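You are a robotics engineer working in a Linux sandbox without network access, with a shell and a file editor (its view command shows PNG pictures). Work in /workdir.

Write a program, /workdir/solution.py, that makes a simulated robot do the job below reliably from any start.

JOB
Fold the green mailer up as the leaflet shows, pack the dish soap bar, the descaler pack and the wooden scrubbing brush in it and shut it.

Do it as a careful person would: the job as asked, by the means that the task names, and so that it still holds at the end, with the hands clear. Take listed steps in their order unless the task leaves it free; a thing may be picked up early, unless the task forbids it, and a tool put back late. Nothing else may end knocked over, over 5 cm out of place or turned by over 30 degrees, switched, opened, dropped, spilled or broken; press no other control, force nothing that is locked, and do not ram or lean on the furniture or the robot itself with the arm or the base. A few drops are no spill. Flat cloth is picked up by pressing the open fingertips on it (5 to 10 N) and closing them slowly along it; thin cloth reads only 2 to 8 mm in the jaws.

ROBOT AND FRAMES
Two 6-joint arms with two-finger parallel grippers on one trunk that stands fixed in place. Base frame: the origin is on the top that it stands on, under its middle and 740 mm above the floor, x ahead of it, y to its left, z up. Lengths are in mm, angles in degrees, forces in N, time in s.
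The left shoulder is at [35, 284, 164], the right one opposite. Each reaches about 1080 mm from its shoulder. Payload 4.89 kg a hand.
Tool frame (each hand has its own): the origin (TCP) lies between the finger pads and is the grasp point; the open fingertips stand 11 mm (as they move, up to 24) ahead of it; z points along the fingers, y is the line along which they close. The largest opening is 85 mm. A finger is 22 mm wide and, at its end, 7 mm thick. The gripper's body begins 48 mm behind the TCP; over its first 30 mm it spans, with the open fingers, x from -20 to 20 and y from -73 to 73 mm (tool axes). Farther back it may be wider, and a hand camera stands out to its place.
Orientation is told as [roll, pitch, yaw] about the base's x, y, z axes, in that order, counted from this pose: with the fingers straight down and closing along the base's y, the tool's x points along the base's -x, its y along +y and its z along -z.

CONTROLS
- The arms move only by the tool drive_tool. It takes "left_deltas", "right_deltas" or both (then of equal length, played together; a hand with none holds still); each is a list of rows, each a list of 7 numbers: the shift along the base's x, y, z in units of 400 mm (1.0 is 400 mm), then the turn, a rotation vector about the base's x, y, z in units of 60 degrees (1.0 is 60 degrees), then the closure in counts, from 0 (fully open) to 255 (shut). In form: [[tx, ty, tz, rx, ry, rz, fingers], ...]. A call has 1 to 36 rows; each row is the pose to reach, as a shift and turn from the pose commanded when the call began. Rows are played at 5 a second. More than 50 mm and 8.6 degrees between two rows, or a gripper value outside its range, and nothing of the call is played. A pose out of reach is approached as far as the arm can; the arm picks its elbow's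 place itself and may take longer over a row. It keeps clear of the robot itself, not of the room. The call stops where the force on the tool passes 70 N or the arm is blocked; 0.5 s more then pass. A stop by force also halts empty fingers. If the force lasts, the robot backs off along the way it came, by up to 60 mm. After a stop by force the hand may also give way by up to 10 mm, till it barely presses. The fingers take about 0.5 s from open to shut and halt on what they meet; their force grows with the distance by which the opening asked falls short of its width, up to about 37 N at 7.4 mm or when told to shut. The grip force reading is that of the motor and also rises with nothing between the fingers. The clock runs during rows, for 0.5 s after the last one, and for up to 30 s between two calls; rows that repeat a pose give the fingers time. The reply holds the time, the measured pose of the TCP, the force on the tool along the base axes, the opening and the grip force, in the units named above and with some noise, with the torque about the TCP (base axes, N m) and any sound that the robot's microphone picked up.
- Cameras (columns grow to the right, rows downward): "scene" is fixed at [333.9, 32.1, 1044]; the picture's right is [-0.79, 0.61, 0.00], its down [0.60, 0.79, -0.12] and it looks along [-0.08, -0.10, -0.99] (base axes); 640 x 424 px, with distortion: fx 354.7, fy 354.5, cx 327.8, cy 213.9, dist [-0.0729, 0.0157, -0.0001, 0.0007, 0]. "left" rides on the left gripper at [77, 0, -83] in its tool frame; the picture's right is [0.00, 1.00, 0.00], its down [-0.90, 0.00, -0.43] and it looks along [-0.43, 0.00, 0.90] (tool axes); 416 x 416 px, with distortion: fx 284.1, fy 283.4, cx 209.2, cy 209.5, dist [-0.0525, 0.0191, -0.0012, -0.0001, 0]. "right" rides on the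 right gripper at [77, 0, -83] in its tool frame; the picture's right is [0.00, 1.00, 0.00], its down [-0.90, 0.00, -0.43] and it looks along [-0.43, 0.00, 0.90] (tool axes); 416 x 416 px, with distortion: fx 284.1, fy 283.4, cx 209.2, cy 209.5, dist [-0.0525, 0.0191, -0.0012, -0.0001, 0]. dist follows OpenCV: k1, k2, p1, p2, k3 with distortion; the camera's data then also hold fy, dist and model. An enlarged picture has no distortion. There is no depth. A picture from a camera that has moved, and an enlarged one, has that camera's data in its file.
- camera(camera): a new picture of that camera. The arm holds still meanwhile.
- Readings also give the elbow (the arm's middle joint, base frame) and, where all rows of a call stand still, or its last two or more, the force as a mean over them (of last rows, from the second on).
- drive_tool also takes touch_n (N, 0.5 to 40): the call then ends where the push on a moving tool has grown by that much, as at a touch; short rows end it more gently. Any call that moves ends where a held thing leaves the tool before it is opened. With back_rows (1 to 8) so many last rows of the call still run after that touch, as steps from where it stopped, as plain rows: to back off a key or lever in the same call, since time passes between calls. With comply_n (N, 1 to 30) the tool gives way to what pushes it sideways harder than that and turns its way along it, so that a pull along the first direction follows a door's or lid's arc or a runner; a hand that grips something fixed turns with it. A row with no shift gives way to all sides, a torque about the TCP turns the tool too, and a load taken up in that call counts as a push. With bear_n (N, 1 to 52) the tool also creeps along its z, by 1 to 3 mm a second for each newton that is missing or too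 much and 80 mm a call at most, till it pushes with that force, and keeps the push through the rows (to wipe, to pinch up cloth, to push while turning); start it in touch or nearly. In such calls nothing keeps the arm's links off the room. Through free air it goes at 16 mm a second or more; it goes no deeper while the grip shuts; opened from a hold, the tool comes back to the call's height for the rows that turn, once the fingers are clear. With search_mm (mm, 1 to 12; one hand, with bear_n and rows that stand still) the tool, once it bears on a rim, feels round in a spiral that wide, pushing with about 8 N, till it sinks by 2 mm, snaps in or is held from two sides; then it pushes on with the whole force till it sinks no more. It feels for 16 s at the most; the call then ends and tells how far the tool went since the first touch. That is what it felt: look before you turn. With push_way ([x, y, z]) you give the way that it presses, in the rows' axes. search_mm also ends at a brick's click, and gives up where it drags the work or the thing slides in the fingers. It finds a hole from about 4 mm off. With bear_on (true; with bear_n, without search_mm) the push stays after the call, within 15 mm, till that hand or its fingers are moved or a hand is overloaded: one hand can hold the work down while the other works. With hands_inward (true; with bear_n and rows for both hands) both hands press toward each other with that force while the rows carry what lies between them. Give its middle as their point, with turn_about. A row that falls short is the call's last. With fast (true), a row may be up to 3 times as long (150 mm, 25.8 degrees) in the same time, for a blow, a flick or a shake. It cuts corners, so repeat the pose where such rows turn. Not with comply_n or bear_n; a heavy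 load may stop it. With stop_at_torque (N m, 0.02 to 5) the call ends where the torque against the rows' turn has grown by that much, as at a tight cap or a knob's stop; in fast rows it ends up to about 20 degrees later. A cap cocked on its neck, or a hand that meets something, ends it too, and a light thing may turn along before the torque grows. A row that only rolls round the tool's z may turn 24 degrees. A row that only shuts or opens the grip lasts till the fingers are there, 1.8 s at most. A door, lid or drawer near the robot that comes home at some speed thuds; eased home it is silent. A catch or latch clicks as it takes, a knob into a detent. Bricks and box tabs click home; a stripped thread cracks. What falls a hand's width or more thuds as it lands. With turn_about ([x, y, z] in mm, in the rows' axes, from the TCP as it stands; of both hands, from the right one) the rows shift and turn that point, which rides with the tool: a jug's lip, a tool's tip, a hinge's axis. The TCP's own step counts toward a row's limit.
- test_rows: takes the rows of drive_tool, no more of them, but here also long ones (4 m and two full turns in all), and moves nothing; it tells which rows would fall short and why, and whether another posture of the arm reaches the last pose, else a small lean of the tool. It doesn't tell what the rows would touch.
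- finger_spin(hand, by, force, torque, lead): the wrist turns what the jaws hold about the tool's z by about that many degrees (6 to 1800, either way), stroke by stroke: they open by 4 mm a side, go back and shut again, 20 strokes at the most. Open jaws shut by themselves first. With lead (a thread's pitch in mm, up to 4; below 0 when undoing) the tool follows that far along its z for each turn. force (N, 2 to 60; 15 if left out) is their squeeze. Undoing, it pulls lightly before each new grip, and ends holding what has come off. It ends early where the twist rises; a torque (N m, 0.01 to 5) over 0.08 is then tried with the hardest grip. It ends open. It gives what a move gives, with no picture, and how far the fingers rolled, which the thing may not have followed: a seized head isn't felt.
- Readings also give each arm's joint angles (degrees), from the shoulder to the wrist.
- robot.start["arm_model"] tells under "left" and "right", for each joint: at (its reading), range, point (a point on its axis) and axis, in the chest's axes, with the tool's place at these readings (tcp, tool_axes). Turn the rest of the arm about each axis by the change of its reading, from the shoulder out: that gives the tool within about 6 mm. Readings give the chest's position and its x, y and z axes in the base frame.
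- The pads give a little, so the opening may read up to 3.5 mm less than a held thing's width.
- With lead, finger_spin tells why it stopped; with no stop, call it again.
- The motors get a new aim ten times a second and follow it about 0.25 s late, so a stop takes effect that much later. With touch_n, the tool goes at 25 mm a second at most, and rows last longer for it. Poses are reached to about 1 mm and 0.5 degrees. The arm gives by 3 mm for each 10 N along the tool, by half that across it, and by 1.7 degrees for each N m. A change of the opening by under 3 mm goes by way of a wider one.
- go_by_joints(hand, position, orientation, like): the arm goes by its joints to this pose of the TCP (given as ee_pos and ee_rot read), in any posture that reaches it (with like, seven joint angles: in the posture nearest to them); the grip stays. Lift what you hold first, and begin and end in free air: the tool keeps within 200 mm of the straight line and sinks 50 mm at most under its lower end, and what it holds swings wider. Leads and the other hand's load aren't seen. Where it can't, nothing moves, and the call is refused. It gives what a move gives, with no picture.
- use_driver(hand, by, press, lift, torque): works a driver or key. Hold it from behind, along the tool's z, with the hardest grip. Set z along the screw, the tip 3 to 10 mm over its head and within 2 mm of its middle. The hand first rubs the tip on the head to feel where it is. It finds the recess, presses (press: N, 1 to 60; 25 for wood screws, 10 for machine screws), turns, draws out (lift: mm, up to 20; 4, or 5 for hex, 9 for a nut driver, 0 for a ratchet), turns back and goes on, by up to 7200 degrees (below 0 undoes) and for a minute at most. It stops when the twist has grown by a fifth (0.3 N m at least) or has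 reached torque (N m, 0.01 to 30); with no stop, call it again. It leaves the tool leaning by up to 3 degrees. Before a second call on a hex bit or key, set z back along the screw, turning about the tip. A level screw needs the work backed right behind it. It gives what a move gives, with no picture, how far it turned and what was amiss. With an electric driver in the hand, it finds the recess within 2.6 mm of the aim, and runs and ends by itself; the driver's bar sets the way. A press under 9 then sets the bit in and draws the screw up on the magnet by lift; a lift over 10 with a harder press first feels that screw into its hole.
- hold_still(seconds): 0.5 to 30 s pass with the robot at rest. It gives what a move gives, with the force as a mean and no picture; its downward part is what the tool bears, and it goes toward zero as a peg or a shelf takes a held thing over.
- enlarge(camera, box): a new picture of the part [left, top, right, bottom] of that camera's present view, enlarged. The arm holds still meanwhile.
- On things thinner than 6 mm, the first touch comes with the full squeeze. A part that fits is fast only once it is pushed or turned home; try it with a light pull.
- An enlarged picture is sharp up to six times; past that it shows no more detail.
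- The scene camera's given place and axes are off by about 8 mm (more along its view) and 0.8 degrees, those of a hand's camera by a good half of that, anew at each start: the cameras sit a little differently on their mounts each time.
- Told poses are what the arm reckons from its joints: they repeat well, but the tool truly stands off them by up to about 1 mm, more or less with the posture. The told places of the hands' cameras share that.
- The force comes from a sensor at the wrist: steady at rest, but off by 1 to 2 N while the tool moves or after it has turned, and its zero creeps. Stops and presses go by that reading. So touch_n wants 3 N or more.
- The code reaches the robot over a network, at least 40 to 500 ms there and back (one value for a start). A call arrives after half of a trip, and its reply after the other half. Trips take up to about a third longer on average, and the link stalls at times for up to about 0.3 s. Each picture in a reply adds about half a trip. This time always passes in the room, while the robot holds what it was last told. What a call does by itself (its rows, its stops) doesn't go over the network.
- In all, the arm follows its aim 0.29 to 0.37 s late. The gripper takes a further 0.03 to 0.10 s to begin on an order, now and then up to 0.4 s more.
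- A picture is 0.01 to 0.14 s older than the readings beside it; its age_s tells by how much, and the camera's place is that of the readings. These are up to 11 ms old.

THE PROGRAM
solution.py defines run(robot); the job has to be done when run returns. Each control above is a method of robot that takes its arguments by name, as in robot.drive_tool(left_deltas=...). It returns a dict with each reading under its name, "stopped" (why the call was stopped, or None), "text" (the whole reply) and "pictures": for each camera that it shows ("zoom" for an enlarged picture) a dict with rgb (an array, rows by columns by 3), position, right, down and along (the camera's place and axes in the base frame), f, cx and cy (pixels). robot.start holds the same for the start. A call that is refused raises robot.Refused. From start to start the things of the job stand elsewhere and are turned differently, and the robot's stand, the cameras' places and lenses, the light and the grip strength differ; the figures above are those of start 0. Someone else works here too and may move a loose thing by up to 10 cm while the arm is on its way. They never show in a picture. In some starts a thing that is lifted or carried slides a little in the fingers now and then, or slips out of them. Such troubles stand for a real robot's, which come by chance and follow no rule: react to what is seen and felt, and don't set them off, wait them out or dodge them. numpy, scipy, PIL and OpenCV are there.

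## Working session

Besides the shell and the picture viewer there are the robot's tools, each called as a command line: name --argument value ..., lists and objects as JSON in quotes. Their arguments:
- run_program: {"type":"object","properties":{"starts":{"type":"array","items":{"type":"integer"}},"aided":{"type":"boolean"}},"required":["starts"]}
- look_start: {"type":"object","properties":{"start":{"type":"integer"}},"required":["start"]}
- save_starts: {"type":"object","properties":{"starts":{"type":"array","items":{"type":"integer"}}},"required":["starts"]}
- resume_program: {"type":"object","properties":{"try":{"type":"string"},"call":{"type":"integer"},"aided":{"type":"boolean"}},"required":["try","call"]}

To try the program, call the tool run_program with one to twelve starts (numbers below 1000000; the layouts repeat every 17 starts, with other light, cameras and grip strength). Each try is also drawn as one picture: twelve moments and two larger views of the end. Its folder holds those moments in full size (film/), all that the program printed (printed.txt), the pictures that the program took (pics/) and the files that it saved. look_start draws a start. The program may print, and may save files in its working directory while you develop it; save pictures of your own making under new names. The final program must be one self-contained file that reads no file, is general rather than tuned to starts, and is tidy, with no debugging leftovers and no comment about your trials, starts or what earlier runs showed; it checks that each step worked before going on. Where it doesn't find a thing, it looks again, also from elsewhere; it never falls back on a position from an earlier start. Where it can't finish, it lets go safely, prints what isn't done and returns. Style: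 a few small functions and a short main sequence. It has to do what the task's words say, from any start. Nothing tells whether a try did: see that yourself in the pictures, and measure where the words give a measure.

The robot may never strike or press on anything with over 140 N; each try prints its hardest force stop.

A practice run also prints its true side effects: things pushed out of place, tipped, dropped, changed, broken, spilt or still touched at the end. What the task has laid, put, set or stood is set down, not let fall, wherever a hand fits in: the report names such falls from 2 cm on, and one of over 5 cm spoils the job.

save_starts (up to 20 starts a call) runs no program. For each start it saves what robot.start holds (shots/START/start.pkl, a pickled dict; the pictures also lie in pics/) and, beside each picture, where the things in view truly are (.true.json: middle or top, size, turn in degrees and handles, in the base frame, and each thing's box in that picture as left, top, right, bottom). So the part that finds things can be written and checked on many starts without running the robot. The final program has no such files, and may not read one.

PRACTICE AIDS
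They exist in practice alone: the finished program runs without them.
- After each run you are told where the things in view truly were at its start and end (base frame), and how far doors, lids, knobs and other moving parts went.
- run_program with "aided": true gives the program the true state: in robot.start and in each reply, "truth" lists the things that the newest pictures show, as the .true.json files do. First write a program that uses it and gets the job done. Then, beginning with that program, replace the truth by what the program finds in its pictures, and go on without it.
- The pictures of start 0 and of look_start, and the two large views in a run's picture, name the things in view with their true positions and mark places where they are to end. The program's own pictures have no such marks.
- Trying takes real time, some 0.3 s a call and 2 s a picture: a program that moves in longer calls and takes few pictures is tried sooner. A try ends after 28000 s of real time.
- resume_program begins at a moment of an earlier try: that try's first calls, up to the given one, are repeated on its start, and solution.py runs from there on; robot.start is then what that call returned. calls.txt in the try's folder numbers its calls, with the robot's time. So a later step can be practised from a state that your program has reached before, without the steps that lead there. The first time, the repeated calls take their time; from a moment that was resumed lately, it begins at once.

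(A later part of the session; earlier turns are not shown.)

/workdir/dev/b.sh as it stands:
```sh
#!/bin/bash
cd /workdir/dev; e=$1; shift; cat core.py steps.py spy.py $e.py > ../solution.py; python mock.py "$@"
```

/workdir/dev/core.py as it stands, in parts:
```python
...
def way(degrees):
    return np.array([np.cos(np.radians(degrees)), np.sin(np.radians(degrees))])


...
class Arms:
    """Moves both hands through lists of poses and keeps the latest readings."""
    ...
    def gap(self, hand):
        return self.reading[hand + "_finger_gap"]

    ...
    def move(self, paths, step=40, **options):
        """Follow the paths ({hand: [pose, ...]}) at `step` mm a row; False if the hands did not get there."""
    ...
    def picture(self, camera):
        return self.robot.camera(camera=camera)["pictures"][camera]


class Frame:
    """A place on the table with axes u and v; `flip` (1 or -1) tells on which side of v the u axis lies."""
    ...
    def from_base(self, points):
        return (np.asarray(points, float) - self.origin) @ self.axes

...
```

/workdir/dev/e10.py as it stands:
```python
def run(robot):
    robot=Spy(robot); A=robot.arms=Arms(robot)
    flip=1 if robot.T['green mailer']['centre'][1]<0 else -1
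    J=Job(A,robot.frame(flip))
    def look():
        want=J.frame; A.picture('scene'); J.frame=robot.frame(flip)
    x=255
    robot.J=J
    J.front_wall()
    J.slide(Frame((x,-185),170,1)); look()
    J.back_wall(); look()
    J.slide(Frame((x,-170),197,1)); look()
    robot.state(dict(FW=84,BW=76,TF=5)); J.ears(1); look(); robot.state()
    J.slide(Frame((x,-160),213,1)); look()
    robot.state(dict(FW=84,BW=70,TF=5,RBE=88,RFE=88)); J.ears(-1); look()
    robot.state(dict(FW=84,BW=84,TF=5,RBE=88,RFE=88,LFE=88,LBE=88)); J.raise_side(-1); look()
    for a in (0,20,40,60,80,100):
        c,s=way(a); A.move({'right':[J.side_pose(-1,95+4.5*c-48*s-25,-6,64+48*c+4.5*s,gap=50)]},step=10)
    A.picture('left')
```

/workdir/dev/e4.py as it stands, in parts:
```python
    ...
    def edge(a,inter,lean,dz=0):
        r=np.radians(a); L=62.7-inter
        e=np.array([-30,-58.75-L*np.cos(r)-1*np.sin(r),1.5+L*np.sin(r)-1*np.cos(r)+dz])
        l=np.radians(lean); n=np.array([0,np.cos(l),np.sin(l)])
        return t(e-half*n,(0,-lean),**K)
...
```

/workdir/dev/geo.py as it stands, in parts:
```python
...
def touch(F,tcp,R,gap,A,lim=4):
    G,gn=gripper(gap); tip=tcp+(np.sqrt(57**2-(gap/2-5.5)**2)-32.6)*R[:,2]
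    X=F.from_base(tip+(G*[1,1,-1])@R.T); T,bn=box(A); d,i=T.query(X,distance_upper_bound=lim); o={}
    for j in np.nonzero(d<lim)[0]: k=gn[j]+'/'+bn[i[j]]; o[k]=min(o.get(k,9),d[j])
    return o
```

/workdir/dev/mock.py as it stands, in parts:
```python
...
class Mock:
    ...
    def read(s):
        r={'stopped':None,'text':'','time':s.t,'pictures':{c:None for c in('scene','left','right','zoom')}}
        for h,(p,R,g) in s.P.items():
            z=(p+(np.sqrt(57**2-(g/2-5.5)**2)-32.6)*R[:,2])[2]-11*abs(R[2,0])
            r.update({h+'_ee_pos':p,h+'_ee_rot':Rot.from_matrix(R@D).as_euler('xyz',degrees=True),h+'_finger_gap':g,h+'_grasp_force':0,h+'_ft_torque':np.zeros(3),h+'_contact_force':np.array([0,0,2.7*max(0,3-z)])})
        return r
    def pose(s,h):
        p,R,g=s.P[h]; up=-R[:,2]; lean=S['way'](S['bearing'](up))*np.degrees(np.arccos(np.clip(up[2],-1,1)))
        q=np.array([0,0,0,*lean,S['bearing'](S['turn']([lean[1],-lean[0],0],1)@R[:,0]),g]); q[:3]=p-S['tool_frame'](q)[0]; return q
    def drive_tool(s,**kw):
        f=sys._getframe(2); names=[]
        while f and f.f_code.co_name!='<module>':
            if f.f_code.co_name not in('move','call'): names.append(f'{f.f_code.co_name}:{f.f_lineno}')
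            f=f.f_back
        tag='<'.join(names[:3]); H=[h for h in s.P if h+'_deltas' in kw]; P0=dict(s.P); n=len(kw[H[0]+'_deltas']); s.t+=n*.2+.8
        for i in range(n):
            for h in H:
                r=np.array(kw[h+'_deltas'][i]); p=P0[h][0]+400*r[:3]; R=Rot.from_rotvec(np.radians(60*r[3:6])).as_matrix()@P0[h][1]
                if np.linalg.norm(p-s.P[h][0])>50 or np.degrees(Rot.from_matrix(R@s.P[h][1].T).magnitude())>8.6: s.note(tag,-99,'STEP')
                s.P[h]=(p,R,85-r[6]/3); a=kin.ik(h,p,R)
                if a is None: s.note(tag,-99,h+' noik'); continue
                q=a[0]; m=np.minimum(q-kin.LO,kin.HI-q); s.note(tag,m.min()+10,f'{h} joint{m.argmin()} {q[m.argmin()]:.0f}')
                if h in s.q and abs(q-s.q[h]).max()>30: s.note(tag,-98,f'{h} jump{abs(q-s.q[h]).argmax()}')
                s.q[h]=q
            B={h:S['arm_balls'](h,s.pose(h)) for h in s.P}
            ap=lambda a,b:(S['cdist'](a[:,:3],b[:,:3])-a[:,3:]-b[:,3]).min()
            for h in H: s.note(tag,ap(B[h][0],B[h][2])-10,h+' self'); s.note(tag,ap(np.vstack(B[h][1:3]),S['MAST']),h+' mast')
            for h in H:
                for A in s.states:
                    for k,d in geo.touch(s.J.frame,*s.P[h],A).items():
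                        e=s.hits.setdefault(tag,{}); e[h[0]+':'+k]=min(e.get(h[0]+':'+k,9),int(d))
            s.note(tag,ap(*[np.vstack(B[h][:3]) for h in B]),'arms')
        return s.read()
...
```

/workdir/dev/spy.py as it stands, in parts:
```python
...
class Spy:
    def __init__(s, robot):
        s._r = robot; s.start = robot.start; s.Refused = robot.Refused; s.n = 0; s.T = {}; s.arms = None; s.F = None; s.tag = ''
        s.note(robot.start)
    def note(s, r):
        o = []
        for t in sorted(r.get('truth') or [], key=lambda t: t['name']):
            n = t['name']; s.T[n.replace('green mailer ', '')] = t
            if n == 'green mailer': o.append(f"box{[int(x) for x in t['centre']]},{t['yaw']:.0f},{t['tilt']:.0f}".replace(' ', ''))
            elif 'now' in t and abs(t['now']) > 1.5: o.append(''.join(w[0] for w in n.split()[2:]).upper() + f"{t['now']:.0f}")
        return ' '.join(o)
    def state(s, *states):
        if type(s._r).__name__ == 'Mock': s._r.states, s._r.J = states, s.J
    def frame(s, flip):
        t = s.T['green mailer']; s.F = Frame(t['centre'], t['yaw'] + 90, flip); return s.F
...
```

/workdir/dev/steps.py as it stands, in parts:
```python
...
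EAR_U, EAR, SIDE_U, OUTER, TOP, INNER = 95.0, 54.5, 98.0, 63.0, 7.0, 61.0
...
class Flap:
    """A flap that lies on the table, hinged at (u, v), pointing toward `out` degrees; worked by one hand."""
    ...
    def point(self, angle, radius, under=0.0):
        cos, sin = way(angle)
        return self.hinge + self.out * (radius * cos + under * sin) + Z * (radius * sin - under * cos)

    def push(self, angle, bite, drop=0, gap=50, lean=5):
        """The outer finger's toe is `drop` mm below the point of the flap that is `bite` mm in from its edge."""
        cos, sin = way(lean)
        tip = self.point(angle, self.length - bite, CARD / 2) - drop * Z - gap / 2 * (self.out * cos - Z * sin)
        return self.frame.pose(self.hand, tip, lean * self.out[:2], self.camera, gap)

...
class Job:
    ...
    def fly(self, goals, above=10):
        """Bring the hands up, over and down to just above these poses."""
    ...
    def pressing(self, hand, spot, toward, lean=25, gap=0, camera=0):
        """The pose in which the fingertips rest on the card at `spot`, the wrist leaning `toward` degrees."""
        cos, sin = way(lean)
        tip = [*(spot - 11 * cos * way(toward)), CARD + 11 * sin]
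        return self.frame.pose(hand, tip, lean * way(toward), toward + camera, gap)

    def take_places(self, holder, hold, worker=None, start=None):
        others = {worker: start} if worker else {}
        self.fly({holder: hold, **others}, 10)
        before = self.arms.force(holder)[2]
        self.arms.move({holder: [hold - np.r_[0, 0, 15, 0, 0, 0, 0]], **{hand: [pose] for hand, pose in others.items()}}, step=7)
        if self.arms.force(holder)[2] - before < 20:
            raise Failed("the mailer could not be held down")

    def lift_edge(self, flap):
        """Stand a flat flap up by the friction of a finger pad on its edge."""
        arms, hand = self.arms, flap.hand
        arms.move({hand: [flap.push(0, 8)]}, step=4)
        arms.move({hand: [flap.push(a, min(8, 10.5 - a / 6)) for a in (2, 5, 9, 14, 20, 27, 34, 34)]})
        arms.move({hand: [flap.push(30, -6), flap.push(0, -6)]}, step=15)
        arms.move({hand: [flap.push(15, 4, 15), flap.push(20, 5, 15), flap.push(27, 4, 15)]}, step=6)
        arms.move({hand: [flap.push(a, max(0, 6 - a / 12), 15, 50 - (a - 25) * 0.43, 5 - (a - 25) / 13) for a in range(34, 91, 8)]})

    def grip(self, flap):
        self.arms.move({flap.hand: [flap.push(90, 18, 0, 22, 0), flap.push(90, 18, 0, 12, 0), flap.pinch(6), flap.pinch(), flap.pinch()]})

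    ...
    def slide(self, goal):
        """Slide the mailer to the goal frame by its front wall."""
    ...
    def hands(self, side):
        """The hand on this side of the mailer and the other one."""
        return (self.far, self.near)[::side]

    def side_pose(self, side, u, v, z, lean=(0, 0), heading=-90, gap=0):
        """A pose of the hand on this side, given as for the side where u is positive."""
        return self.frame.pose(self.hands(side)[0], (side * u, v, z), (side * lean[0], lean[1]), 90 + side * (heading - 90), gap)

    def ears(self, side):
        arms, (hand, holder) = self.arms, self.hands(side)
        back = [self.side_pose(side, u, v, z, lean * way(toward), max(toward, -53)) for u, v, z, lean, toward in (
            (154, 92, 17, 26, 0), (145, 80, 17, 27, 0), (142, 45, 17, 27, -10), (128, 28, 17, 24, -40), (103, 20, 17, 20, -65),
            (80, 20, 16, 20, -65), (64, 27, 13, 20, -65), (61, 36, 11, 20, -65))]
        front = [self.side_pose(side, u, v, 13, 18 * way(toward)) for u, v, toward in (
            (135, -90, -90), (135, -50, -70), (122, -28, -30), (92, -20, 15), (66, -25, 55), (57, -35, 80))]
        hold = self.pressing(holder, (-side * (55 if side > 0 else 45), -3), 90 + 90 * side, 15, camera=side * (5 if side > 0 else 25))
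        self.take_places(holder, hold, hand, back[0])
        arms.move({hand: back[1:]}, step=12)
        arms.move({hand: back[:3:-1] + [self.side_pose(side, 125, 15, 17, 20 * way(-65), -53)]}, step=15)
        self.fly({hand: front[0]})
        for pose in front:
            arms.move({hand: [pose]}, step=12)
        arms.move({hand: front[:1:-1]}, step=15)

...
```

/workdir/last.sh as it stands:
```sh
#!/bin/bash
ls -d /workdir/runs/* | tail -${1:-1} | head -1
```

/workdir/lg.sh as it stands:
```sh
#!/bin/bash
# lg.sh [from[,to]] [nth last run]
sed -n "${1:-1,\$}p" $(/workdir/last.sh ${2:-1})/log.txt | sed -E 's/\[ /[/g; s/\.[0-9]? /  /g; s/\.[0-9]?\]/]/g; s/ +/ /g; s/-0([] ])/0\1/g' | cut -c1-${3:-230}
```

```bash
cd /workdir; ./lg.sh '8,10p;24,$'
```

```text
#8 t21 front_wall L F[4 1 33] R e[0 -2 4] g22 F[0 -10 12 ] | box[273,-129,2],81,0 FW141 LFE-11 RFE-11
#9 t30 front_wall L F[3 1 33 ] R F[-1 -9 8 ] | box[273,-129,2],81,0 FW143 LFE-19 RFE-19
#10 t33 front_wall L F[3 1 33 ] R e[0 0 0] g21 F[0 -3 0] | box[273,-129,2],81,0 FW85 LFE-7 RFE-7
#24 t77 back_wall L F[0 0 36] R e[0 0 2] g3 F[-2 -5 2] | box[258,-185,2],80,0 BW135 FW85 L7 RFE-7 RWT2 TF-22
#25 t79 back_wall L F[1 0 36] R e[0 0 2 ] g3 F[-3 -3 2] | box[258,-185,2],80,0 BW138 FW85 LBE-4 L16 RBE-4 RFE-7 RWT2 TF-28
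#26 t88 back_wall L F[1 0 36] R F[-2 -5 2] | box[258,-186,2],80,0 BW139 FW85 LBE-7 L15 RBE-7 RFE-7 RWT2 TF-28
#27 t91 back_wall L F[1 -1 37] R e[0 0 0] g3 F[1 -5 -5] | box[258,-186,2],80,0 BW82 FW85 L4 RFE-7 RWT2 TF4
#28 t93 back_wall L F[2 0 37] R e[0 0 0] g69 F[0 -4 0] | box[258,-186,2],80,0 BW81 FW85 L4 RFE-7 RWT2 TF4
#29 t0 look scene | box[258,-186,2],80,0 BW81 FW85 L4 RFE-7 TF4
#30 t100 fly<fly_alone L e[0 0 0] g50 F[0 0 0] R e[0 0 0] g44 F[0 -4 0] | box[258,-185,2],80,0 BW81 FW85 LFE-7 L4 RFE-7
#31 t104 slide L F[0 0 0] R e[0 0 0] g30 F[0 -5 0] | box[255,-169,2],107,0 BW78 FW85 LFE-7 L4 RFE-7
#32 t0 look scene | box[255,-169,2],107,0 BW78 FW85 LFE-7 L4 RFE-7
#33 t110 fly<take_places L e[0 0 0 ] g0 F[0 -3 -1] R e[0 0 0] g0 F[-3 -5 1] | box[255,-169,2],107,0 BW78 FW85 LFE-7 L4
#34 t112 take_places<ears L e[0 0 0] g0 F[-1 -4 -1] R e[0 0 13] g0 F[0 7 49] | box[255,-169,2],107,0 BW78 FW85 LFE-7 L4
#35 t117 ears L e[0 0 0] g0 F[0 -6 0] R F[0 7 50] | box[255,-169,2],107,0 BW79 FW85 LFE-7 L4 RBE159 RFE-7
#36 t119 ears L e[0 0 0] g0 F[-2 -5 -1] R F[0 6 49] | box[255,-169,2],107,0 BW77 FW85 LFE-7 RBE83 RFE-7
#37 t124 fly<ears L e[0 0 0] g0 F[-1 -5 -1] R F[0 6 49] | box[255,-169,2],107,0 BW77 FW85 LFE-7 L4 RBE83 RFE-7
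#38 t125 ears L e[0 0 0 ] g0 F[-1 -5 -2] R F[0 6 50 ] | box[255,-169,2],107,0 BW77 FW85 LFE-7 L4 RBE83 RFE-7
#39 t127 ears L e[0 0 0] g0 F[-2 -6 -2] R F[0 6 49] | box[255,-169,2],107,0 BW77 FW85 LFE-7 L4 RBE83 RFE32
#40 t128 ears L e[0 0 0] g0 F[0 -6 -2] R F[0 5 49] | box[255,-169,2],107,0 BW77 FW88 LFE-7 L4 RBE83 RFE65
#41 t130 ears L e[0 0 0] g0 F[0 -4 -3] R F[0 5 49] | box[256,-169,2],107,0 BW77 FW89 LFE-7 RBE83 RFE110
#42 t132 ears L e[0 0 0] g0 F[0 -3 -1] R F[0 5 49] | box[256,-169,2],107,0 BW77 FW83 LFE-7 L4 RBE83 RFE144
#43 t133 ears L e[0 0 0] g0 F[0 -3 -2] R F[0 5 49] | box[256,-169,2],107,0 BW77 FW80 LFE-7 L4 RBE83 RFE160
#44 t136 ears L e[0 0 3 ] g0 F[0 -2 4] R F[0 4 48] | box[256,-169,2],107,0 BW77 FW73 LFE-7 L4 RBE83 RFE69
#45 t0 look scene | box[256,-169,2],107,0 BW77 FW73 LFE-7 L4 RBE83 RFE69
#46 t145 fly<fly_alone L e[0 0 0] g49 F[0 0 0] R e[0 0 0] g44 F[-2 -4 0] | box[256,-169,2],107,0 BW77 FW73 LFE-7 L4 RBE83 RFE72 TF4
#47 t146 fly<fly_alone L e[0 0 0] g49 F[0 0 0] R e[0 0 0] g44 F[-2 -4 0] | box[256,-169,2],107,0 BW77 FW73 LFE-7 L4 RBE83 RFE72
#48 t149 slide L F[0 0 0] R e[0 0 0] g30 F[-3 -5 0] | box[254,-160,2],123,0 BW74 FW85 LFE-7 L3 RBE83 RFE72
#49 t0 look scene | box[254,-160,2],123,0 BW74 FW85 LFE-7 L3 RBE83 RFE72
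#50 t156 fly<take_places L e[0 0 0] g0 F[-2 -2 -1] R e[0 0 0] g0 F[-5 -4 1] | box[254,-160,2],123,0 BW76 FW85 L3 RBE83 RFE72
#51 t158 take_places<ears L e[0 0 14 ] g0 F[7 -3 32] R e[0 0 0] g0 F[-5 -4 1 ] | box[255,-160,2],123,0 BW76 FW85 L3 RBE83 RFE72
#52 t162 ears L F[6 -3 32] R e[0 0 0] g0 F[-6 -5 1] | box[255,-160,2],123,0 BW80 FW85 LBE159 LFE-7 L3 RBE83 RFE72
#53 t165 ears L F[5 -3 32] R e[0 0 0] g0 F[-5 -5 0] | box[255,-161,2],123,0 BW77 FW85 LBE84 LFE-7 RBE83 RFE72
#54 t173 fly<ears L F[5 -2 31] R e[0 0 0] g0 F[1 2 0] | box[255,-161,2],123,0 BW77 FW85 LBE83 LFE-7 L3 RBE83 RFE72
#55 t179 fly<ears L F[4 -2 31] R e[0 0 0 ] g0 F[5 5 0] | box[255,-161,2],123,0 BW77 FW85 LBE83 LFE-7 L3 RBE83 RFE72
#56 t180 ears L F[4 -2 31] R e[0 0 0] g0 F[5 5 0] | box[255,-161,2],123,0 BW77 FW85 LBE83 LFE-7 L3 RBE83 RFE72
#57 t182 ears L F[4 -2 31] R e[0 0 0] g0 F[4 3 -1] | box[255,-161,2],123,0 BW77 FW87 LBE83 LFE32 L3 RBE83 RFE72
#58 t183 ears L F[4 -2 31] R e[0 0 0] g0 F[4 3 0] | box[255,-161,2],123,0 BW77 FW89 LBE83 LFE67 L3 RBE83 RFE72
#59 t185 ears L F[4 -2 31] R e[0 0 0] g0 F[2 4 0] | box[255,-161,2],123,0 BW77 FW89 LBE83 LFE112 L3 RBE83 RFE72
#60 t186 ears L F[5 -3 32 ] R e[0 0 0] g0 F[3 5 0] | box[254,-161,2],122,0 BW60 FW81 LBE83 LFE146 L5 RBE83 RFE72 ['the right forearm leant on something, up to 20 N']
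#61 t188 ears L F[5 -2 31] R e[0 0 0] g0 F[3 5 0] | box[254,-161,2],122,0 BW52 FW79 LBE83 LFE162 L5 RBE83 RFE72 ['the right forearm leant on something, up to 6 N']
#62 t190 ears L F[4 -2 31] R e[0 0 4] g0 F[4 7 13] | box[254,-161,2],122,0 BW61 FW70 LBE83 LFE70 L4 RBE83 RFE72 ['the right forearm leant on something, up to 5 N']
#63 t0 look scene | box[254,-161,2],122,0 BW61 FW70 LBE83 LFE69 L4 RFE72
#64 t195 fly<take_places L e[0 0 0 ] g0 F[-1 -2 0] R e[0 0 0] g49 F[4 5 0] | box[254,-161,2],122,0 FW70 LBE83 LFE74 RFE72
#65 t197 take_places<raise_side L e[0 0 13] g0 F[6 -2 36 ] R e[0 0 0] g49 F[5 5 0] | box[254,-161,2],122,0 FW70 LBE83 LFE74 RFE72
#66 t199 lift_edge<raise_side L F[6 -2 35] R e[-5 0 1] g53 F[-11 5 0 ] | box[254,-161,2],122,0 FW70 LBE83 LFE74 RFE72
#67 t202 lift_edge<raise_side L F[6 -3 35] R e[-2 0 1] g51 F[-2 7 1] | box[254,-161,2],122,0 LBE83 LFE74 LIW16 LWT15 RFE72
#68 t203 lift_edge<raise_side L F[6 -3 35] R e[0 0 0] g49 F[4 5 0] | box[254,-161,2],122,0 FW70 LBE83 LFE74 LIW2 RFE72 RWT2
#69 t206 lift_edge<raise_side L F[6 -3 36] R e[-4 0 1] g53 F[-11 6 1] | box[254,-160,2],122,0 FW70 LBE83 LFE74 LIW9 LWT6 RFE72 RWT2
#70 t208 lift_edge<raise_side L F[6 -3 35] R e[0 0 0] g22 F[2 5 0] | box[254,-160,2],122,0 LBE83 LFE74 LIW68 LOW7 LWT13 RFE72 RWT2
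#71 t210 grip<raise_side L F[6 -3 36] R e[0 0 0] g3 F[5 4 0 ] | box[254,-160,2],122,0 LBE83 LFE74 LIW73 LOW6 LWT10 RFE72 RWT2
#72 t212 raise_side L F[6 -3 35] R e[-1 0 0] g3 F[0 6 0] | box[254,-160,9],122,5 LBE83 LFE74 LIW61 LOW17 LWT9 RFE72 ROW4 RWT2
#73 t214 raise_side L F[6 -3 36 ] R e[0 0 0] g3 F[2 6 0] | box[254,-161,6],122,3 LBE83 LFE74 LIW32 LOW54 LWT2 RFE72 ROW3 RWT2
#74 t216 raise_side L F[5 -2 35] R e[0 0 0] g3 F[2 4 0] | box[255,-161,6],122,3 LBE87 LFE88 LIW6 LOW85 LWT-3 RFE72 ROW2 RWT2
#75 t0 look scene | box[254,-161,6],122,3 FW70 LBE87 LFE88 LIW6 LOW85 L4 RBE83 RFE72 ROW2
#76 t218 L F[5 -2 35] R e[0 0 0] g50 F[3 5 0] | box[255,-161,2],122,0 FW70 LBE83 LFE85 LIW37 LOW73 L4 RBE83 RFE72
#77 t220 L F[5 -2 35] R e[0 0 0 ] g50 F[3 5 0 ] | box[255,-161,2],122,0 BW67 FW70 LBE85 LFE85 LIW41 LOW80 L4 RBE83 RFE72
#78 t221 L F[4 -2 35] R e[0 0 0] g50 F[3 5 0] | box[255,-161,2],122,0 BW67 FW70 LBE87 LFE88 LIW48 LOW85 L4 RBE83 RFE72
#79 t223 L F[5 -2 35] R e[0 0 0] g50 F[3 5 0] | box[255,-161,2],122,0 BW67 FW70 LBE89 LFE89 LIW59 LOW88 L4 RBE83 RFE72
#80 t224 L F[5 -2 35] R e[0 0 0] g50 F[3 6 1] | box[255,-161,2],122,0 BW67 FW70 LBE91 LFE90 LIW73 LOW90 L4 RBE83 RFE72
#81 t225 L F[4 -2 35] R e[0 0 0] g50 F[4 4 1] | box[255,-161,2],122,0 BW67 FW70 LBE93 LFE93 LIW93 LOW91 L4 RBE83 RFE72
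#82 t0 left | box[255,-161,2],122,0 BW67 FW70 LBE93 LFE93 LIW93 LOW91 L4 RBE83 RFE72 RWT2
```

```bash
cd /workdir/dev && cat > e11.py <<'E'
def run(robot):
    robot=Spy(robot); A=robot.arms=Arms(robot)
    J=Job(A,robot.frame(1)); robot.J=J; h='right'
    def jaws(inner,outer,z): return J.side_pose(-1,(inner+outer)/2,-6,z,gap=outer-inner)
    for p in (jaws(49,49,60),jaws(49,49,77),jaws(49,108,77),jaws(51,106,58),jaws(58,103,44),jaws(68,101,33),jaws(78,100,27),jaws(86,100,24),jaws(90,100,24),jaws(95,95,24),jaws(95,95,20),jaws(80,110,20)):
        A.move({h:[p]*2},step=10)
    A.move({h:[jaws(80,110,90)]})
    A.move({h:[J.side_pose(-1,30,-60,130,(-25,-20))]})
    A.picture(h)
E
cat core.py steps.py spy.py e11.py > ../solution.py; tail -3 ../runs/015_start16/calls.txt
```

```text
80 224.1 s drive_tool
81 225.4 s drive_tool
82 225.8 s camera
```

resume_program --try "015_start16" --call 82 --aided true

```text
start 16: the program ran to its end; ended at 283 s after 25 calls; force stops 0; side effects: parcel right side is still touched; picture: runs/016_start16/film.png
truly, at the start (base frame, mm): green mailer middle [273.0, -128.0, 2.0], turned 81.0 degrees; dish soap bar middle [120.0, 227.0, 18.0], turned -86.0 degrees; green mailer inside top [269.0, -127.0, 3.0], turned 81.0 degrees; descaler pack middle [264.0, 228.0, 18.0], turned -91.0 degrees; wooden scrubbing brush middle [192.0, 227.0, 19.0], turned -92.0 degrees; green mailer right front ear middle [380.0, -22.0, 2.0], turned to -0.0 degrees (shut 90.0, open 0.0); green mailer front wall middle [362.0, -142.0, 2.0], turned to 0.0 degrees (shut 90.0, open 0.0); green mailer right outer wall middle [293.0, 1.0, 2.0], turned to -0.0 degrees (shut 90.0, open 0.0); green mailer right wall top middle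 [299.0, 35.0, 2.0], turned to 0.0 degrees (shut 90.0, open 0.0); green mailer right inner wall middle [304.0, 69.0, 2.0], turned to 0.0 degrees (shut 90.0, open 0.0); green mailer left front ear middle [342.0, -262.0, 2.0], turned to -0.0 degrees (shut 90.0, open 0.0)
truly, at the end (base frame, mm): green mailer middle [246.0, -149.0, 2.0], turned 122.0 degrees; green mailer inside top [243.0, -151.0, 3.0], turned 122.0 degrees; descaler pack middle [264.0, 228.0, 18.0], turned -91.0 degrees; wooden scrubbing brush middle [192.0, 227.0, 19.0], turned -92.0 degrees; green mailer right outer wall middle [177.0, -39.0, 2.0], turned to -0.0 degrees (shut 90.0, open 0.0); green mailer right wall top middle [159.0, -9.0, 2.0], turned to 1.0 degrees (shut 90.0, open 0.0); green mailer right front ear middle [227.0, -39.0, 37.0], turned to 71.8 degrees (shut 90.0, open 0.0); green mailer right back ear middle [156.0, -90.0, 39.0], turned to 83.0 degrees (shut 90.0, open 0.0); green mailer right inner wall middle [141.0, 20.0, 2.0], turned to -0.0 degrees (shut 90.0, open 0.0); green mailer front wall middle [302.0, -114.0, 32.0], turned to 76.3 degrees (shut 90.0, open 0.0); green mailer left front ear middle [332.0, -210.0, 37.0], turned to 84.3 degrees (shut 90.0, open 0.0); green mailer left inner wall middle [317.0, -262.0, 84.0], turned to 59.0 degrees (shut 90.0, open 0.0); green mailer right lid wing middle [104.0, -108.0, 116.0], turned to 0.4 degrees (shut 90.0, open 0.0); green mailer back wall middle [186.0, -186.0, 31.0], turned to 69.1 degrees (shut 90.0, open 0.0); green mailer left wall top middle [321.0, -269.0, 52.0], turned to 1.0 degrees (shut 90.0, open 0.0); green mailer left outer wall middle [309.0, -250.0, 25.0], turned to 49.1 degrees (shut 90.0, open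 0.0)
truly, parts that move: green mailer right front ear turns from 90 (shut) to 0 (open) degrees: -0 at the start, -19.1 to 159.9 on the way, 71.8 at the end; green mailer front wall turns from 90 (shut) to 0 (open) degrees: 0 at the start, 0 to 143.3 on the way, 76.3 at the end; green mailer right outer wall turns from 90 (shut) to 0 (open) degrees: -0 at the start, -0.2 to 4.5 on the way, -0 at the end; green mailer right wall top turns from 90 (shut) to 0 (open) degrees: 0 at the start, 0 to 2.4 on the way, 1 at the end; green mailer right inner wall turns from 90 (shut) to 0 (open) degrees: 0 at the start, 0 to 0 on the way, -0 at the end; green mailer left front ear turns from 90 (shut) to 0 (open) degrees: -0 at the start, -19.1 to 162.1 on the way, 84.3 at the end; green mailer back wall turns from 90 (shut) to 0 (open) degrees: -0 at the start, -0.1 to 139.2 on the way, 69.1 at the end; green mailer right back ear turns from 90 (shut) to 0 (open) degrees: 0 at the start, -6.8 to 159.3 on the way, 83 at the end
```

```bash
cd /workdir; ./lg.sh
```

```text
#1 t228 L F[4 -2 35] R e[1 0 1 ] g0 F[8 5 4] | box[255,-161,2],122,0 FW70 LBE86 LFE87 LIW99 LOW83 LWT9 RBE83 RFE72 RWT2
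#2 t229 L F[4 -2 35] R e[0 0 0 ] g0 F[4 5 0] | box[255,-161,2],122,0 FW70 LBE86 LFE86 LIW86 LOW82 LWT8 RBE83 RFE72 RWT2
#3 t231 L F[4 -2 35] R e[0 0 0] g59 F[5 5 0] | box[255,-161,2],122,0 LBE83 LFE85 LIW93 LOW47 LWT7 RBE83 RFE72 RWT2
#4 t233 L F[4 -2 35] R e[0 0 5] g58 F[0 9 14] | box[255,-161,2],122,0 FW70 LBE91 LFE90 LIW106 LOW48 LWT10 RBE83 RFE72 RWT2
#5 t234 L F[4 -2 35] R e[0 0 1] g50 F[3 6 6] | box[255,-161,2],122,0 FW77 LBE136 LFE136 LIW104 LOW69 LWT9 RBE83 RFE72 RWT2
#6 t237 L F[3 -2 36] R e[0 0 3] g42 F[4 4 9] | box[255,-161,2],122,0 FW76 LBE114 LFE102 LIW105 LOW61 LWT8 RBE83 RFE72 RWT2
#7 t238 L F[4 -2 35] R e[-1 0 4] g44 F[0 6 15] | box[255,-161,2],122,0 FW76 LBE104 LFE91 LIW105 LOW56 LWT8 RBE83 RFE72 RWT2
#8 t239 L F[0 -2 2] R e[-1 -1 6] g43 F[2 5 3] | box[255,-161,2],122,0 FW76 LBE96 LFE84 LIW105 LOW53 LWT9 RBE83 RFE72 ['stopped in row 2 (right hand): the held thing left the tool; the commanded pose is now the measured one']
#9 t241 L F[-1 -2 0] R e[-1 -1 6] g42 F[3 5 5 ] | box[255,-161,2],122,0 FW76 LBE93 LFE84 LIW105 LOW52 LWT8 RBE83 RFE72 ['stopped in row 1 (right hand): the held thing left the tool; the commanded pose is now the measured one']
#10 t242 L F[-1 -2 0] R e[-2 0 5] g41 F[4 6 1] | box[250,-154,2],122,0 FW76 LBE80 LFE84 LIW105 LOW45 LWT8 RBE83 RFE72 ['stopped in row 1 (right hand): the held thing left the tool; the commanded pose is now the measured one']
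#11 t243 L F[-1 -2 0] R e[0 -1 3 ] g41 F[1 5 7] | box[251,-154,2],122,0 FW76 LBE82 LFE84 LIW107 LOW45 LWT8 RBE83 RFE72
#12 t245 L F[-1 -2 0] R e[0 -1 2] g41 F[4 5 7] | box[251,-154,2],122,0 FW76 LBE80 LFE84 LIW107 LOW44 LWT8 RBE83 RFE72
#13 t251 L F[-1 -3 0] R e[0 -1 2] g41 F[4 5 7 ] | box[251,-154,2],122,0 FW76 LBE80 LFE84 LIW107 LOW44 LWT8 RBE83 RFE72
#14 t252 L F[-2 -3 0] R e[0 -1 7] g41 F[4 5 1] | box[251,-154,2],122,0 FW76 LBE79 LFE84 LIW108 LOW43 LWT8 RBE83 RFE72 ['stopped in row 2 (right hand): the held thing left the tool; the commanded pose is now the measured one']
#15 t254 L F[-1 -2 0] R e[-1 -1 7 ] g40 F[3 5 1] | box[251,-154,2],122,0 FW76 LBE79 LFE84 LIW108 LOW42 LWT8 RBE83 RFE72 ['stopped in row 1 (right hand): the held thing left the tool; the commanded pose is now the measured one']
#16 t256 L F[-1 -2 0] R e[-1 -1 7 ] g40 F[4 5 1] | box[251,-153,2],122,0 FW76 LBE79 LFE84 LIW108 LOW42 LWT8 RBE83 RFE72 ['stopped in row 1 (right hand): the held thing left the tool; the commanded pose is now the measured one']
#17 t257 L F[-2 -2 0 ] R e[-1 -1 6] g40 F[3 5 2] | box[251,-153,2],122,0 FW76 LBE80 LFE84 LIW108 LOW42 LWT7 RBE83 RFE72 ['stopped in row 1 (right hand): the held thing left the tool; the commanded pose is now the measured one']
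#18 t259 L F[-1 -2 0] R e[-1 -1 6] g40 F[4 5 2] | box[251,-153,2],122,0 FW76 LBE80 LFE84 LIW108 LOW42 LWT7 RBE83 RFE72 ['stopped in row 1 (right hand): the held thing left the tool; the commanded pose is now the measured one']
#19 t260 L F[-1 -2 0] R e[-1 -1 6] g39 F[4 5 2] | box[251,-153,2],122,0 FW76 LBE80 LFE84 LIW108 LOW42 LWT7 RBE83 RFE72 ['stopped in row 1 (right hand): the held thing left the tool; the commanded pose is now the measured one']
#20 t261 L F[-1 -2 0] R e[-1 -1 6] g39 F[1 4 18] | box[251,-153,2],122,0 FW76 LBE81 LFE84 LIW109 LOW42 LWT7 RBE83 RFE72
#21 t268 L F[-1 -2 0] R e[-1 -1 6] g40 F[2 4 17] | box[251,-153,2],122,0 FW76 LBE83 LFE84 LIW109 LOW41 LWT7 RBE83 RFE72
#22 t269 L F[-2 -3 0] R e[0 0 0] g36 F[4 5 -1] | box[247,-150,10],122,4 LBE84 LFE84 LIW59 LOW58 RBE83 RFE72 ROW4
#23 t278 L F[-1 -2 0] R e[0 0 0] g9 F[-4 -2 0] | box[246,-149,2],122,0 FW76 LFE84 LIW59 LOW49 RBE83 RFE72
#24 t282 L F[-1 -2 0] R e[0 0 0] g0 F[-6 -4 0] | box[246,-149,2],122,0 BW69 FW76 LFE84 LIW59 RBE83 RFE72
#25 t0 right | box[246,-149,2],122,0 BW69 FW76 LFE84 LIW59 RBE83 RFE72
```

```bash
cd /workdir/dev && cat > e11.py <<'E'
def run(robot):
    robot=Spy(robot); A=robot.arms=Arms(robot)
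    J=Job(A,robot.frame(1)); robot.J=J; h='right'
    def jaws(inner,outer,z): return J.side_pose(-1,(inner+outer)/2,-6,z,gap=outer-inner)
    A.move({h:[jaws(20,70,100),jaws(70,125,135),jaws(168,226,135),jaws(168,226,78)]},step=20)
    for p in (jaws(100,158,78),jaws(51,109,78),jaws(52,106,58),jaws(58,103,44),jaws(68,101,33),jaws(78,100,27),jaws(86,100,24),jaws(90,100,24),jaws(95,95,24),jaws(95,95,20),jaws(80,110,20)):
        A.move({h:[p]*2},step=10)
        if A.gap(h)>p[6]+20: return
    A.move({h:[jaws(80,110,90)]})
E
cat core.py steps.py spy.py e11.py > ../solution.py
python - <<'E'
s=open('/workdir/dev/spy.py').read()
s=s.replace("""            elif 'now' in t and abs(t['now']) > 1.5: o.append(''.join(w[0] for w in n.split()[2:]).upper() + f"{t['now']:.0f}")""",
"""            elif 'now' in t and abs(t['now'] - s.last.get(n, 0)) > 2: s.last[n] = t['now']; o.append(''.join(w[0] for w in n.split()[2:]).upper() + f"{t['now']:.0f}")""")
s=s.replace("s.tag = ''","s.tag = ''; s.last = {}").replace("""if n == 'green mailer': o.append(f"box{[int(x) for x in t['centre']]},{t['yaw']:.0f},{t['tilt']:.0f}".replace(' ', ''))""",
"""if n in ('green mailer', 'dish soap bar', 'descaler pack', 'wooden scrubbing brush'):
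                v = np.r_[t['centre'], t['yaw'], t.get('tilt', 0)]
                if abs(v - s.last.get(n, 0)).max() > 1.2:
                    s.last[n] = v; c = t['centre'] if n[0] == 'g' or not s.F else s.F.from_base(t['centre'])
                    o.append(f"{n.split()[-1]}{[int(round(x)) for x in c]},{t['yaw']:.0f},{v[4]:.0f}".replace(' ', ''))""")
open('/workdir/dev/spy.py','w').write(s)
E
cat core.py steps.py spy.py e11.py > ../solution.py
```

```text
(no output)
```

resume_program --try "015_start16" --call 82 --aided true

```text
start 16: the program ran to its end; ended at 243 s after 8 calls; force stops 0; side effects: parcel right side is still touched; parcel left side is still touched; parcel left inner is still touched; picture: runs/017_start16/film.png
truly, at the start (base frame, mm): green mailer middle [273.0, -128.0, 2.0], turned 81.0 degrees; dish soap bar middle [120.0, 227.0, 18.0], turned -86.0 degrees; green mailer inside top [269.0, -127.0, 3.0], turned 81.0 degrees; descaler pack middle [264.0, 228.0, 18.0], turned -91.0 degrees; wooden scrubbing brush middle [192.0, 227.0, 19.0], turned -92.0 degrees; green mailer right front ear middle [380.0, -22.0, 2.0], turned to -0.0 degrees (shut 90.0, open 0.0); green mailer front wall middle [362.0, -142.0, 2.0], turned to 0.0 degrees (shut 90.0, open 0.0); green mailer right outer wall middle [293.0, 1.0, 2.0], turned to -0.0 degrees (shut 90.0, open 0.0); green mailer right wall top middle [299.0, 35.0, 2.0], turned to 0.0 degrees (shut 90.0, open 0.0); green mailer right inner wall middle [304.0, 69.0, 2.0], turned to 0.0 degrees (shut 90.0, open 0.0); green mailer left front ear middle [342.0, -262.0, 2.0], turned to -0.0 degrees (shut 90.0, open 0.0)
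truly, at the end (base frame, mm): green mailer middle [257.0, -163.0, 2.0], turned 123.0 degrees; green mailer inside top [254.0, -165.0, 3.0], turned 123.0 degrees; descaler pack middle [264.0, 228.0, 18.0], turned -91.0 degrees; wooden scrubbing brush middle [192.0, 227.0, 19.0], turned -92.0 degrees; green mailer left inner wall middle [296.0, -224.0, 52.0], turned to 109.6 degrees (shut 90.0, open 0.0); green mailer left wall top middle [309.0, -245.0, 68.0], turned to 18.9 degrees (shut 90.0, open 0.0); green mailer right outer wall middle [187.0, -53.0, 1.0], turned to -0.2 degrees (shut 90.0, open 0.0); green mailer right wall top middle [168.0, -24.0, 1.0], turned to 1.7 degrees (shut 90.0, open 0.0); green mailer left outer wall middle [310.0, -246.0, 33.0], turned to 89.7 degrees (shut 90.0, open 0.0); green mailer left front ear middle [345.0, -219.0, 39.0], turned to 89.8 degrees (shut 90.0, open 0.0); green mailer right front ear middle [240.0, -52.0, 38.0], turned to 71.8 degrees (shut 90.0, open 0.0); green mailer right inner wall middle [150.0, 5.0, 2.0], turned to -0.0 degrees (shut 90.0, open 0.0); green mailer right back ear middle [165.0, -105.0, 39.0], turned to 83.1 degrees (shut 90.0, open 0.0); green mailer front wall middle [315.0, -126.0, 31.0], turned to 70.5 degrees (shut 90.0, open 0.0); green mailer back wall middle [197.0, -201.0, 31.0], turned to 67.5 degrees (shut 90.0, open 0.0); green mailer left lid wing middle [231.0, -311.0, 115.0], turned to 0.2 degrees (shut 90.0, open 0.0)
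truly, parts that move: green mailer right front ear turns from 90 (shut) to 0 (open) degrees: -0 at the start, -0 to 71.8 on the way, 71.8 at the end; green mailer front wall turns from 90 (shut) to 0 (open) degrees: 0 at the start, 0 to 70.5 on the way, 70.5 at the end; green mailer right outer wall turns from 90 (shut) to 0 (open) degrees: -0 at the start, -0.2 to -0 on the way, -0.2 at the end; green mailer right wall top turns from 90 (shut) to 0 (open) degrees: 0 at the start, 0 to 1.7 on the way, 1.7 at the end; green mailer right inner wall turns from 90 (shut) to 0 (open) degrees: 0 at the start, 0 to 0 on the way, -0 at the end; green mailer left front ear turns from 90 (shut) to 0 (open) degrees: -0 at the start, -0 to 95.6 on the way, 89.8 at the end; green mailer left inner wall turns from 90 (shut) to 0 (open) degrees: 92.7 at the start, 47.5 to 114.4 on the way, 109.6 at the end; green mailer right back ear turns from 90 (shut) to 0 (open) degrees: 83.1 at the start, 83.1 to 83.1 on the way, 83.1 at the end
```

```bash
cd /workdir; ./lg.sh
```

```text
#1 t230 L F[3 -2 35] R e[0 0 0] g58 F[4 5 0] | LFE85 LIW48 LOW50 LWT1
#2 t233 L F[3 -2 35] R e[0 0 0] g58 F[3 6 2] | LIW67 LOW82 LWT5
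#3 t235 L F[3 -2 35] R e[0 0 0 ] g58 F[3 5 0] | LFE96 LIW75 LOW92
#4 t236 L F[3 -2 36 ] R e[0 0 0] g55 F[4 5 1] | LFE90 LIW97 LOW90 LWT10
#5 t238 L F[3 -2 35] R e[0 0 5] g46 F[7 8 15] | LIW114 LWT4
#6 t240 L F[3 -2 36 ] R e[5 0 10] g41 F[23 11 32] | LIW112 LWT13
#7 t241 L F[1 -2 34] R e[7 -1 13] g40 F[31 12 42] | LWT17
#8 t242 L F[-3 -3 32] R e[9 -1 15 ] g39 F[39 10 48] | mailer[257,-163,2],123,0 LIW110
```

```bash
cd /workdir/dev && python -c "
from PIL import Image
im=Image.open('../runs/017_start16/film.png'); im.crop((0,600,1280,1000)).save('a.png')"
```

```text
(no output)
```

View /workdir/dev/a.png

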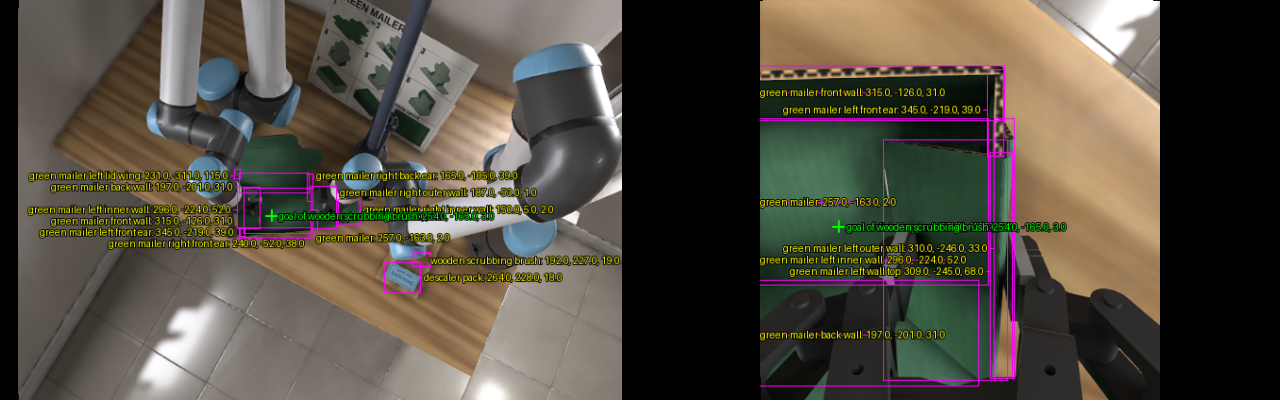

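```bash
cd /workdir/dev && python - <<'E'
s=open('mock.py').read()
s=s.replace("                    for k,d in geo.touch(s.J.frame,*s.P[h],A).items():","""                    o=geo.touch(s.J.frame,*s.P[h],A); T,bn=geo.box(A)
                    for nm,b in (('root',B[h][0]),('fore',B[h][1]),('wrist',B[h][2][:12])):
                        d,j=T.query(s.J.frame.from_base(b[:,:3])); d=d-b[:,3]
                        if d.min()<6: o[nm+'/'+bn[j[d.argmin()]]]=d.min()
                    for k,d in o.items():""")
open('mock.py','w').write(s)
s=open('steps.py').read()
i=s.index("        front = [self.side_pose")
s=s[:i]+'''        front = [self.side_pose(side, u, v, 13, lean * way(toward)) for u, v, lean, toward in (
            (135, -92, 18, -90), (135, -50, 18, -70), (122, -28, 18, -40), (92, -20, 15, -10), (66, -25, 10, 0), (57, -34, 8, 10))]
        hold = self.pressing(holder, (-side * (55 if side > 0 else 45), -3), 90 + 90 * side, 15, camera=side * (5 if side > 0 else 25))
        self.take_places(holder, hold, hand, back[0])
        arms.move({hand: back[1:]}, step=12)
        arms.move({hand: back[:3:-1] + [self.side_pose(side, 125, 15, 17, 20 * way(-65), -53)]}, step=15)
        self.fly({hand: front[0]})
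        arms.move({hand: front}, step=12)
        arms.move({hand: [self.side_pose(side, u, v, z, (8, -8)) for u, v, z in ((57, -20, 13), (60, 5, 20), (70, 10, 75))]}, step=12)

    def raise_side(self, side):
        arms, (hand, holder) = self.arms, self.hands(side)
        flap = Flap(self.frame, hand, (side * (SIDE_U + OUTER + TOP), -6), 90 - 90 * side, INNER, -90)
        if side < 0:
            self.take_places(holder, self.pressing(holder, (150, -6), 0, 15), hand, flap.push(0, -8))
        else:
            self.fly({hand: flap.push(0, -8)})
            arms.move({hand: [flap.push(0, -8)]}, step=7)
        self.lift_edge(flap)
        self.grip(flap)
        wall = Flap(self.frame, hand, (side * SIDE_U, -6), 90 - 90 * side, OUTER + TOP - 4, -90)
        arms.move({hand: [self.frame.pose(hand, wall.point(a, wall.length) + (INNER - 18) * Z, (0, 0), -90) for a in range(10, 89, 6)]})
        arms.move({hand: [self.jaws(side, 99.5 - 50 * way(a)[1], 50, 64 + 46 * way(a)[0]) for a in range(0, 101, 20)]}, step=10)
        arms.move({hand: [self.jaws(side, *at) for at in ((70, 50, 100), (125, 55, 135), (226, 58, 135), (226, 58, 78))]}, step=20)

    def jaws(self, side, outer, gap, z):
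        """The upright pose astride a side wall with the outer finger's pad at `outer`."""
        return self.side_pose(side, outer - gap / 2, -6, z, (0, -7), gap=gap)

    def hold_ear(self, side):
        hand = self.hands(side)[0]
        self.fly({hand: self.side_pose(side, 97, 28, 42, (0, -15), gap=36)}, 0)
        self.arms.move({hand: [self.side_pose(side, 95, 28, 42, (0, -15))] * 4}, step=5)
        self.arms.move({hand: [self.side_pose(side, 95, 20, 31, (0, -26))]}, step=3)

    def roll_side(self, side):
        arms, (hand, holder) = self.arms, self.hands(side)
        for at in ((109, 58, 78), (106, 54, 58), (103, 45, 44), (101, 33, 33), (100, 22, 27), (100, 14, 24), (95, 0, 24), (95, 0, 20)):
            arms.move({hand: [self.jaws(side, *at)] * 2}, step=10)
            if arms.gap(hand) > at[1] + 18:
                return
'''
i=s.index("    def lift_edge"); j=s.index("    def grip")
s=s[:i]+'''    def lift_edge(self, flap):
        """Stand a flat flap up by the friction of a finger pad on its edge."""
        arms, hand = self.arms, flap.hand
        arms.move({hand: [flap.push(0, 8)]}, step=4)
        arms.move({hand: [flap.push(a, min(8, 10 - a / 14)) for a in (2, 5, 9, 14, 20, 27, 34, 42, 50, 58, 58)]})
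        arms.move({hand: [flap.push(55, -6), flap.push(30, -6), flap.push(5, -6)]}, step=15)
        arms.move({hand: [flap.push(15, 4, 15), flap.push(20, 5, 15), flap.push(27, 4, 15)]}, step=6)
        arms.move({hand: [flap.push(a, max(0, 6 - a / 12), 15, 50 - (a - 25) * 0.43, 5 - (a - 25) / 13) for a in range(34, 91, 8)]})

'''+s[j:]
open('steps.py','w').write(s)
s=open('e10.py').read()
i=s.index("    robot.state(dict(FW=84,BW=70")
s=s[:i]+'''    robot.state(dict(FW=84,BW=74,TF=5,RBE=88,RFE=88)); J.ears(-1); look(); robot.state()
    J.slide(Frame((x,-160),213,1)); look()
    S=dict(FW=84,BW=78,TF=5,L=4,RBE=88,RFE=88,LFE=88,LBE=88)
    robot.state(S); J.raise_side(-1); look()
    J.hold_ear(1); robot.state({**S,'BW':90}); J.roll_side(-1)
    A.move({'right':[J.jaws(-1,115,40,22)]*4})
'''
open('e10.py','w').write(s)
E
./b.sh e10 16 | grep -v lift_edge.*raise_side.*pad
```

```text
16 t=243 {'lift_edge:307<front_wall:339<run:476': (5, 'arms'), 'front_wall:342<run:476': (4, 'arms'), 'lift_edge:307<back_wall:350<run:478': (1, 'arms'), 'grip:310<back_wall:351<run:478': (0, 'arms'), 'fly:278<take_places:294<back_wall:352': (-7, 'arms'), 'fly:278<take_places:294<ears:384': (10, 'left mast'), 'take_places:296<ears:384<run:480': (3, 'left mast'), 'ears:385<run:480': (8, 'left mast'), 'ears:386<run:482': (13, 'right joint5 -172'), 'fly:278<ears:387<run:482': (13, 'right joint5 -172'), 'raise_side:403<run:485': (13, 'right joint5 172'), 'raise_side:404<run:485': (14, 'right joint5 171')}
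   fly:278<take_places:294<ears:384 l:pad/RLW3 r:root/TF-19 r:pad/LLW3
   take_places:296<ears:384<run:480 r:pad/floor0 r:wrist/TF-8
   ears:385<run:480 l:pad/RBE0 l:heel/RBE0 l:sbox/RLW2
   ears:388<run:480 l:pad/RFE0 l:knuckle/RFE0 l:heel/RFE0 l:link/RFE0
   take_places:296<ears:384<run:482 r:root/TF-19 l:pad/floor0 l:link/RBE2
   ears:385<run:482 r:root/TF-17 r:pad/LBE0 r:heel/LBE0 r:sbox/LLW2
   ears:388<run:482 r:pad/LFE0 r:knuckle/LFE0 r:heel/LFE0 r:link/LFE0
   take_places:296<raise_side:395<run:485 l:pad/ROW1 r:pad/LIW2
   hold_ear:413<run:486 l:pad/RBE1
   hold_ear:414<run:486 l:pad/RBE0 l:heel/RBE3 l:knuckle/RFE3
   roll_side:419<run:486 r:pad/LBE1 r:pad/LFE1 r:heel/LFE1 r:knuckle/LFE0
```

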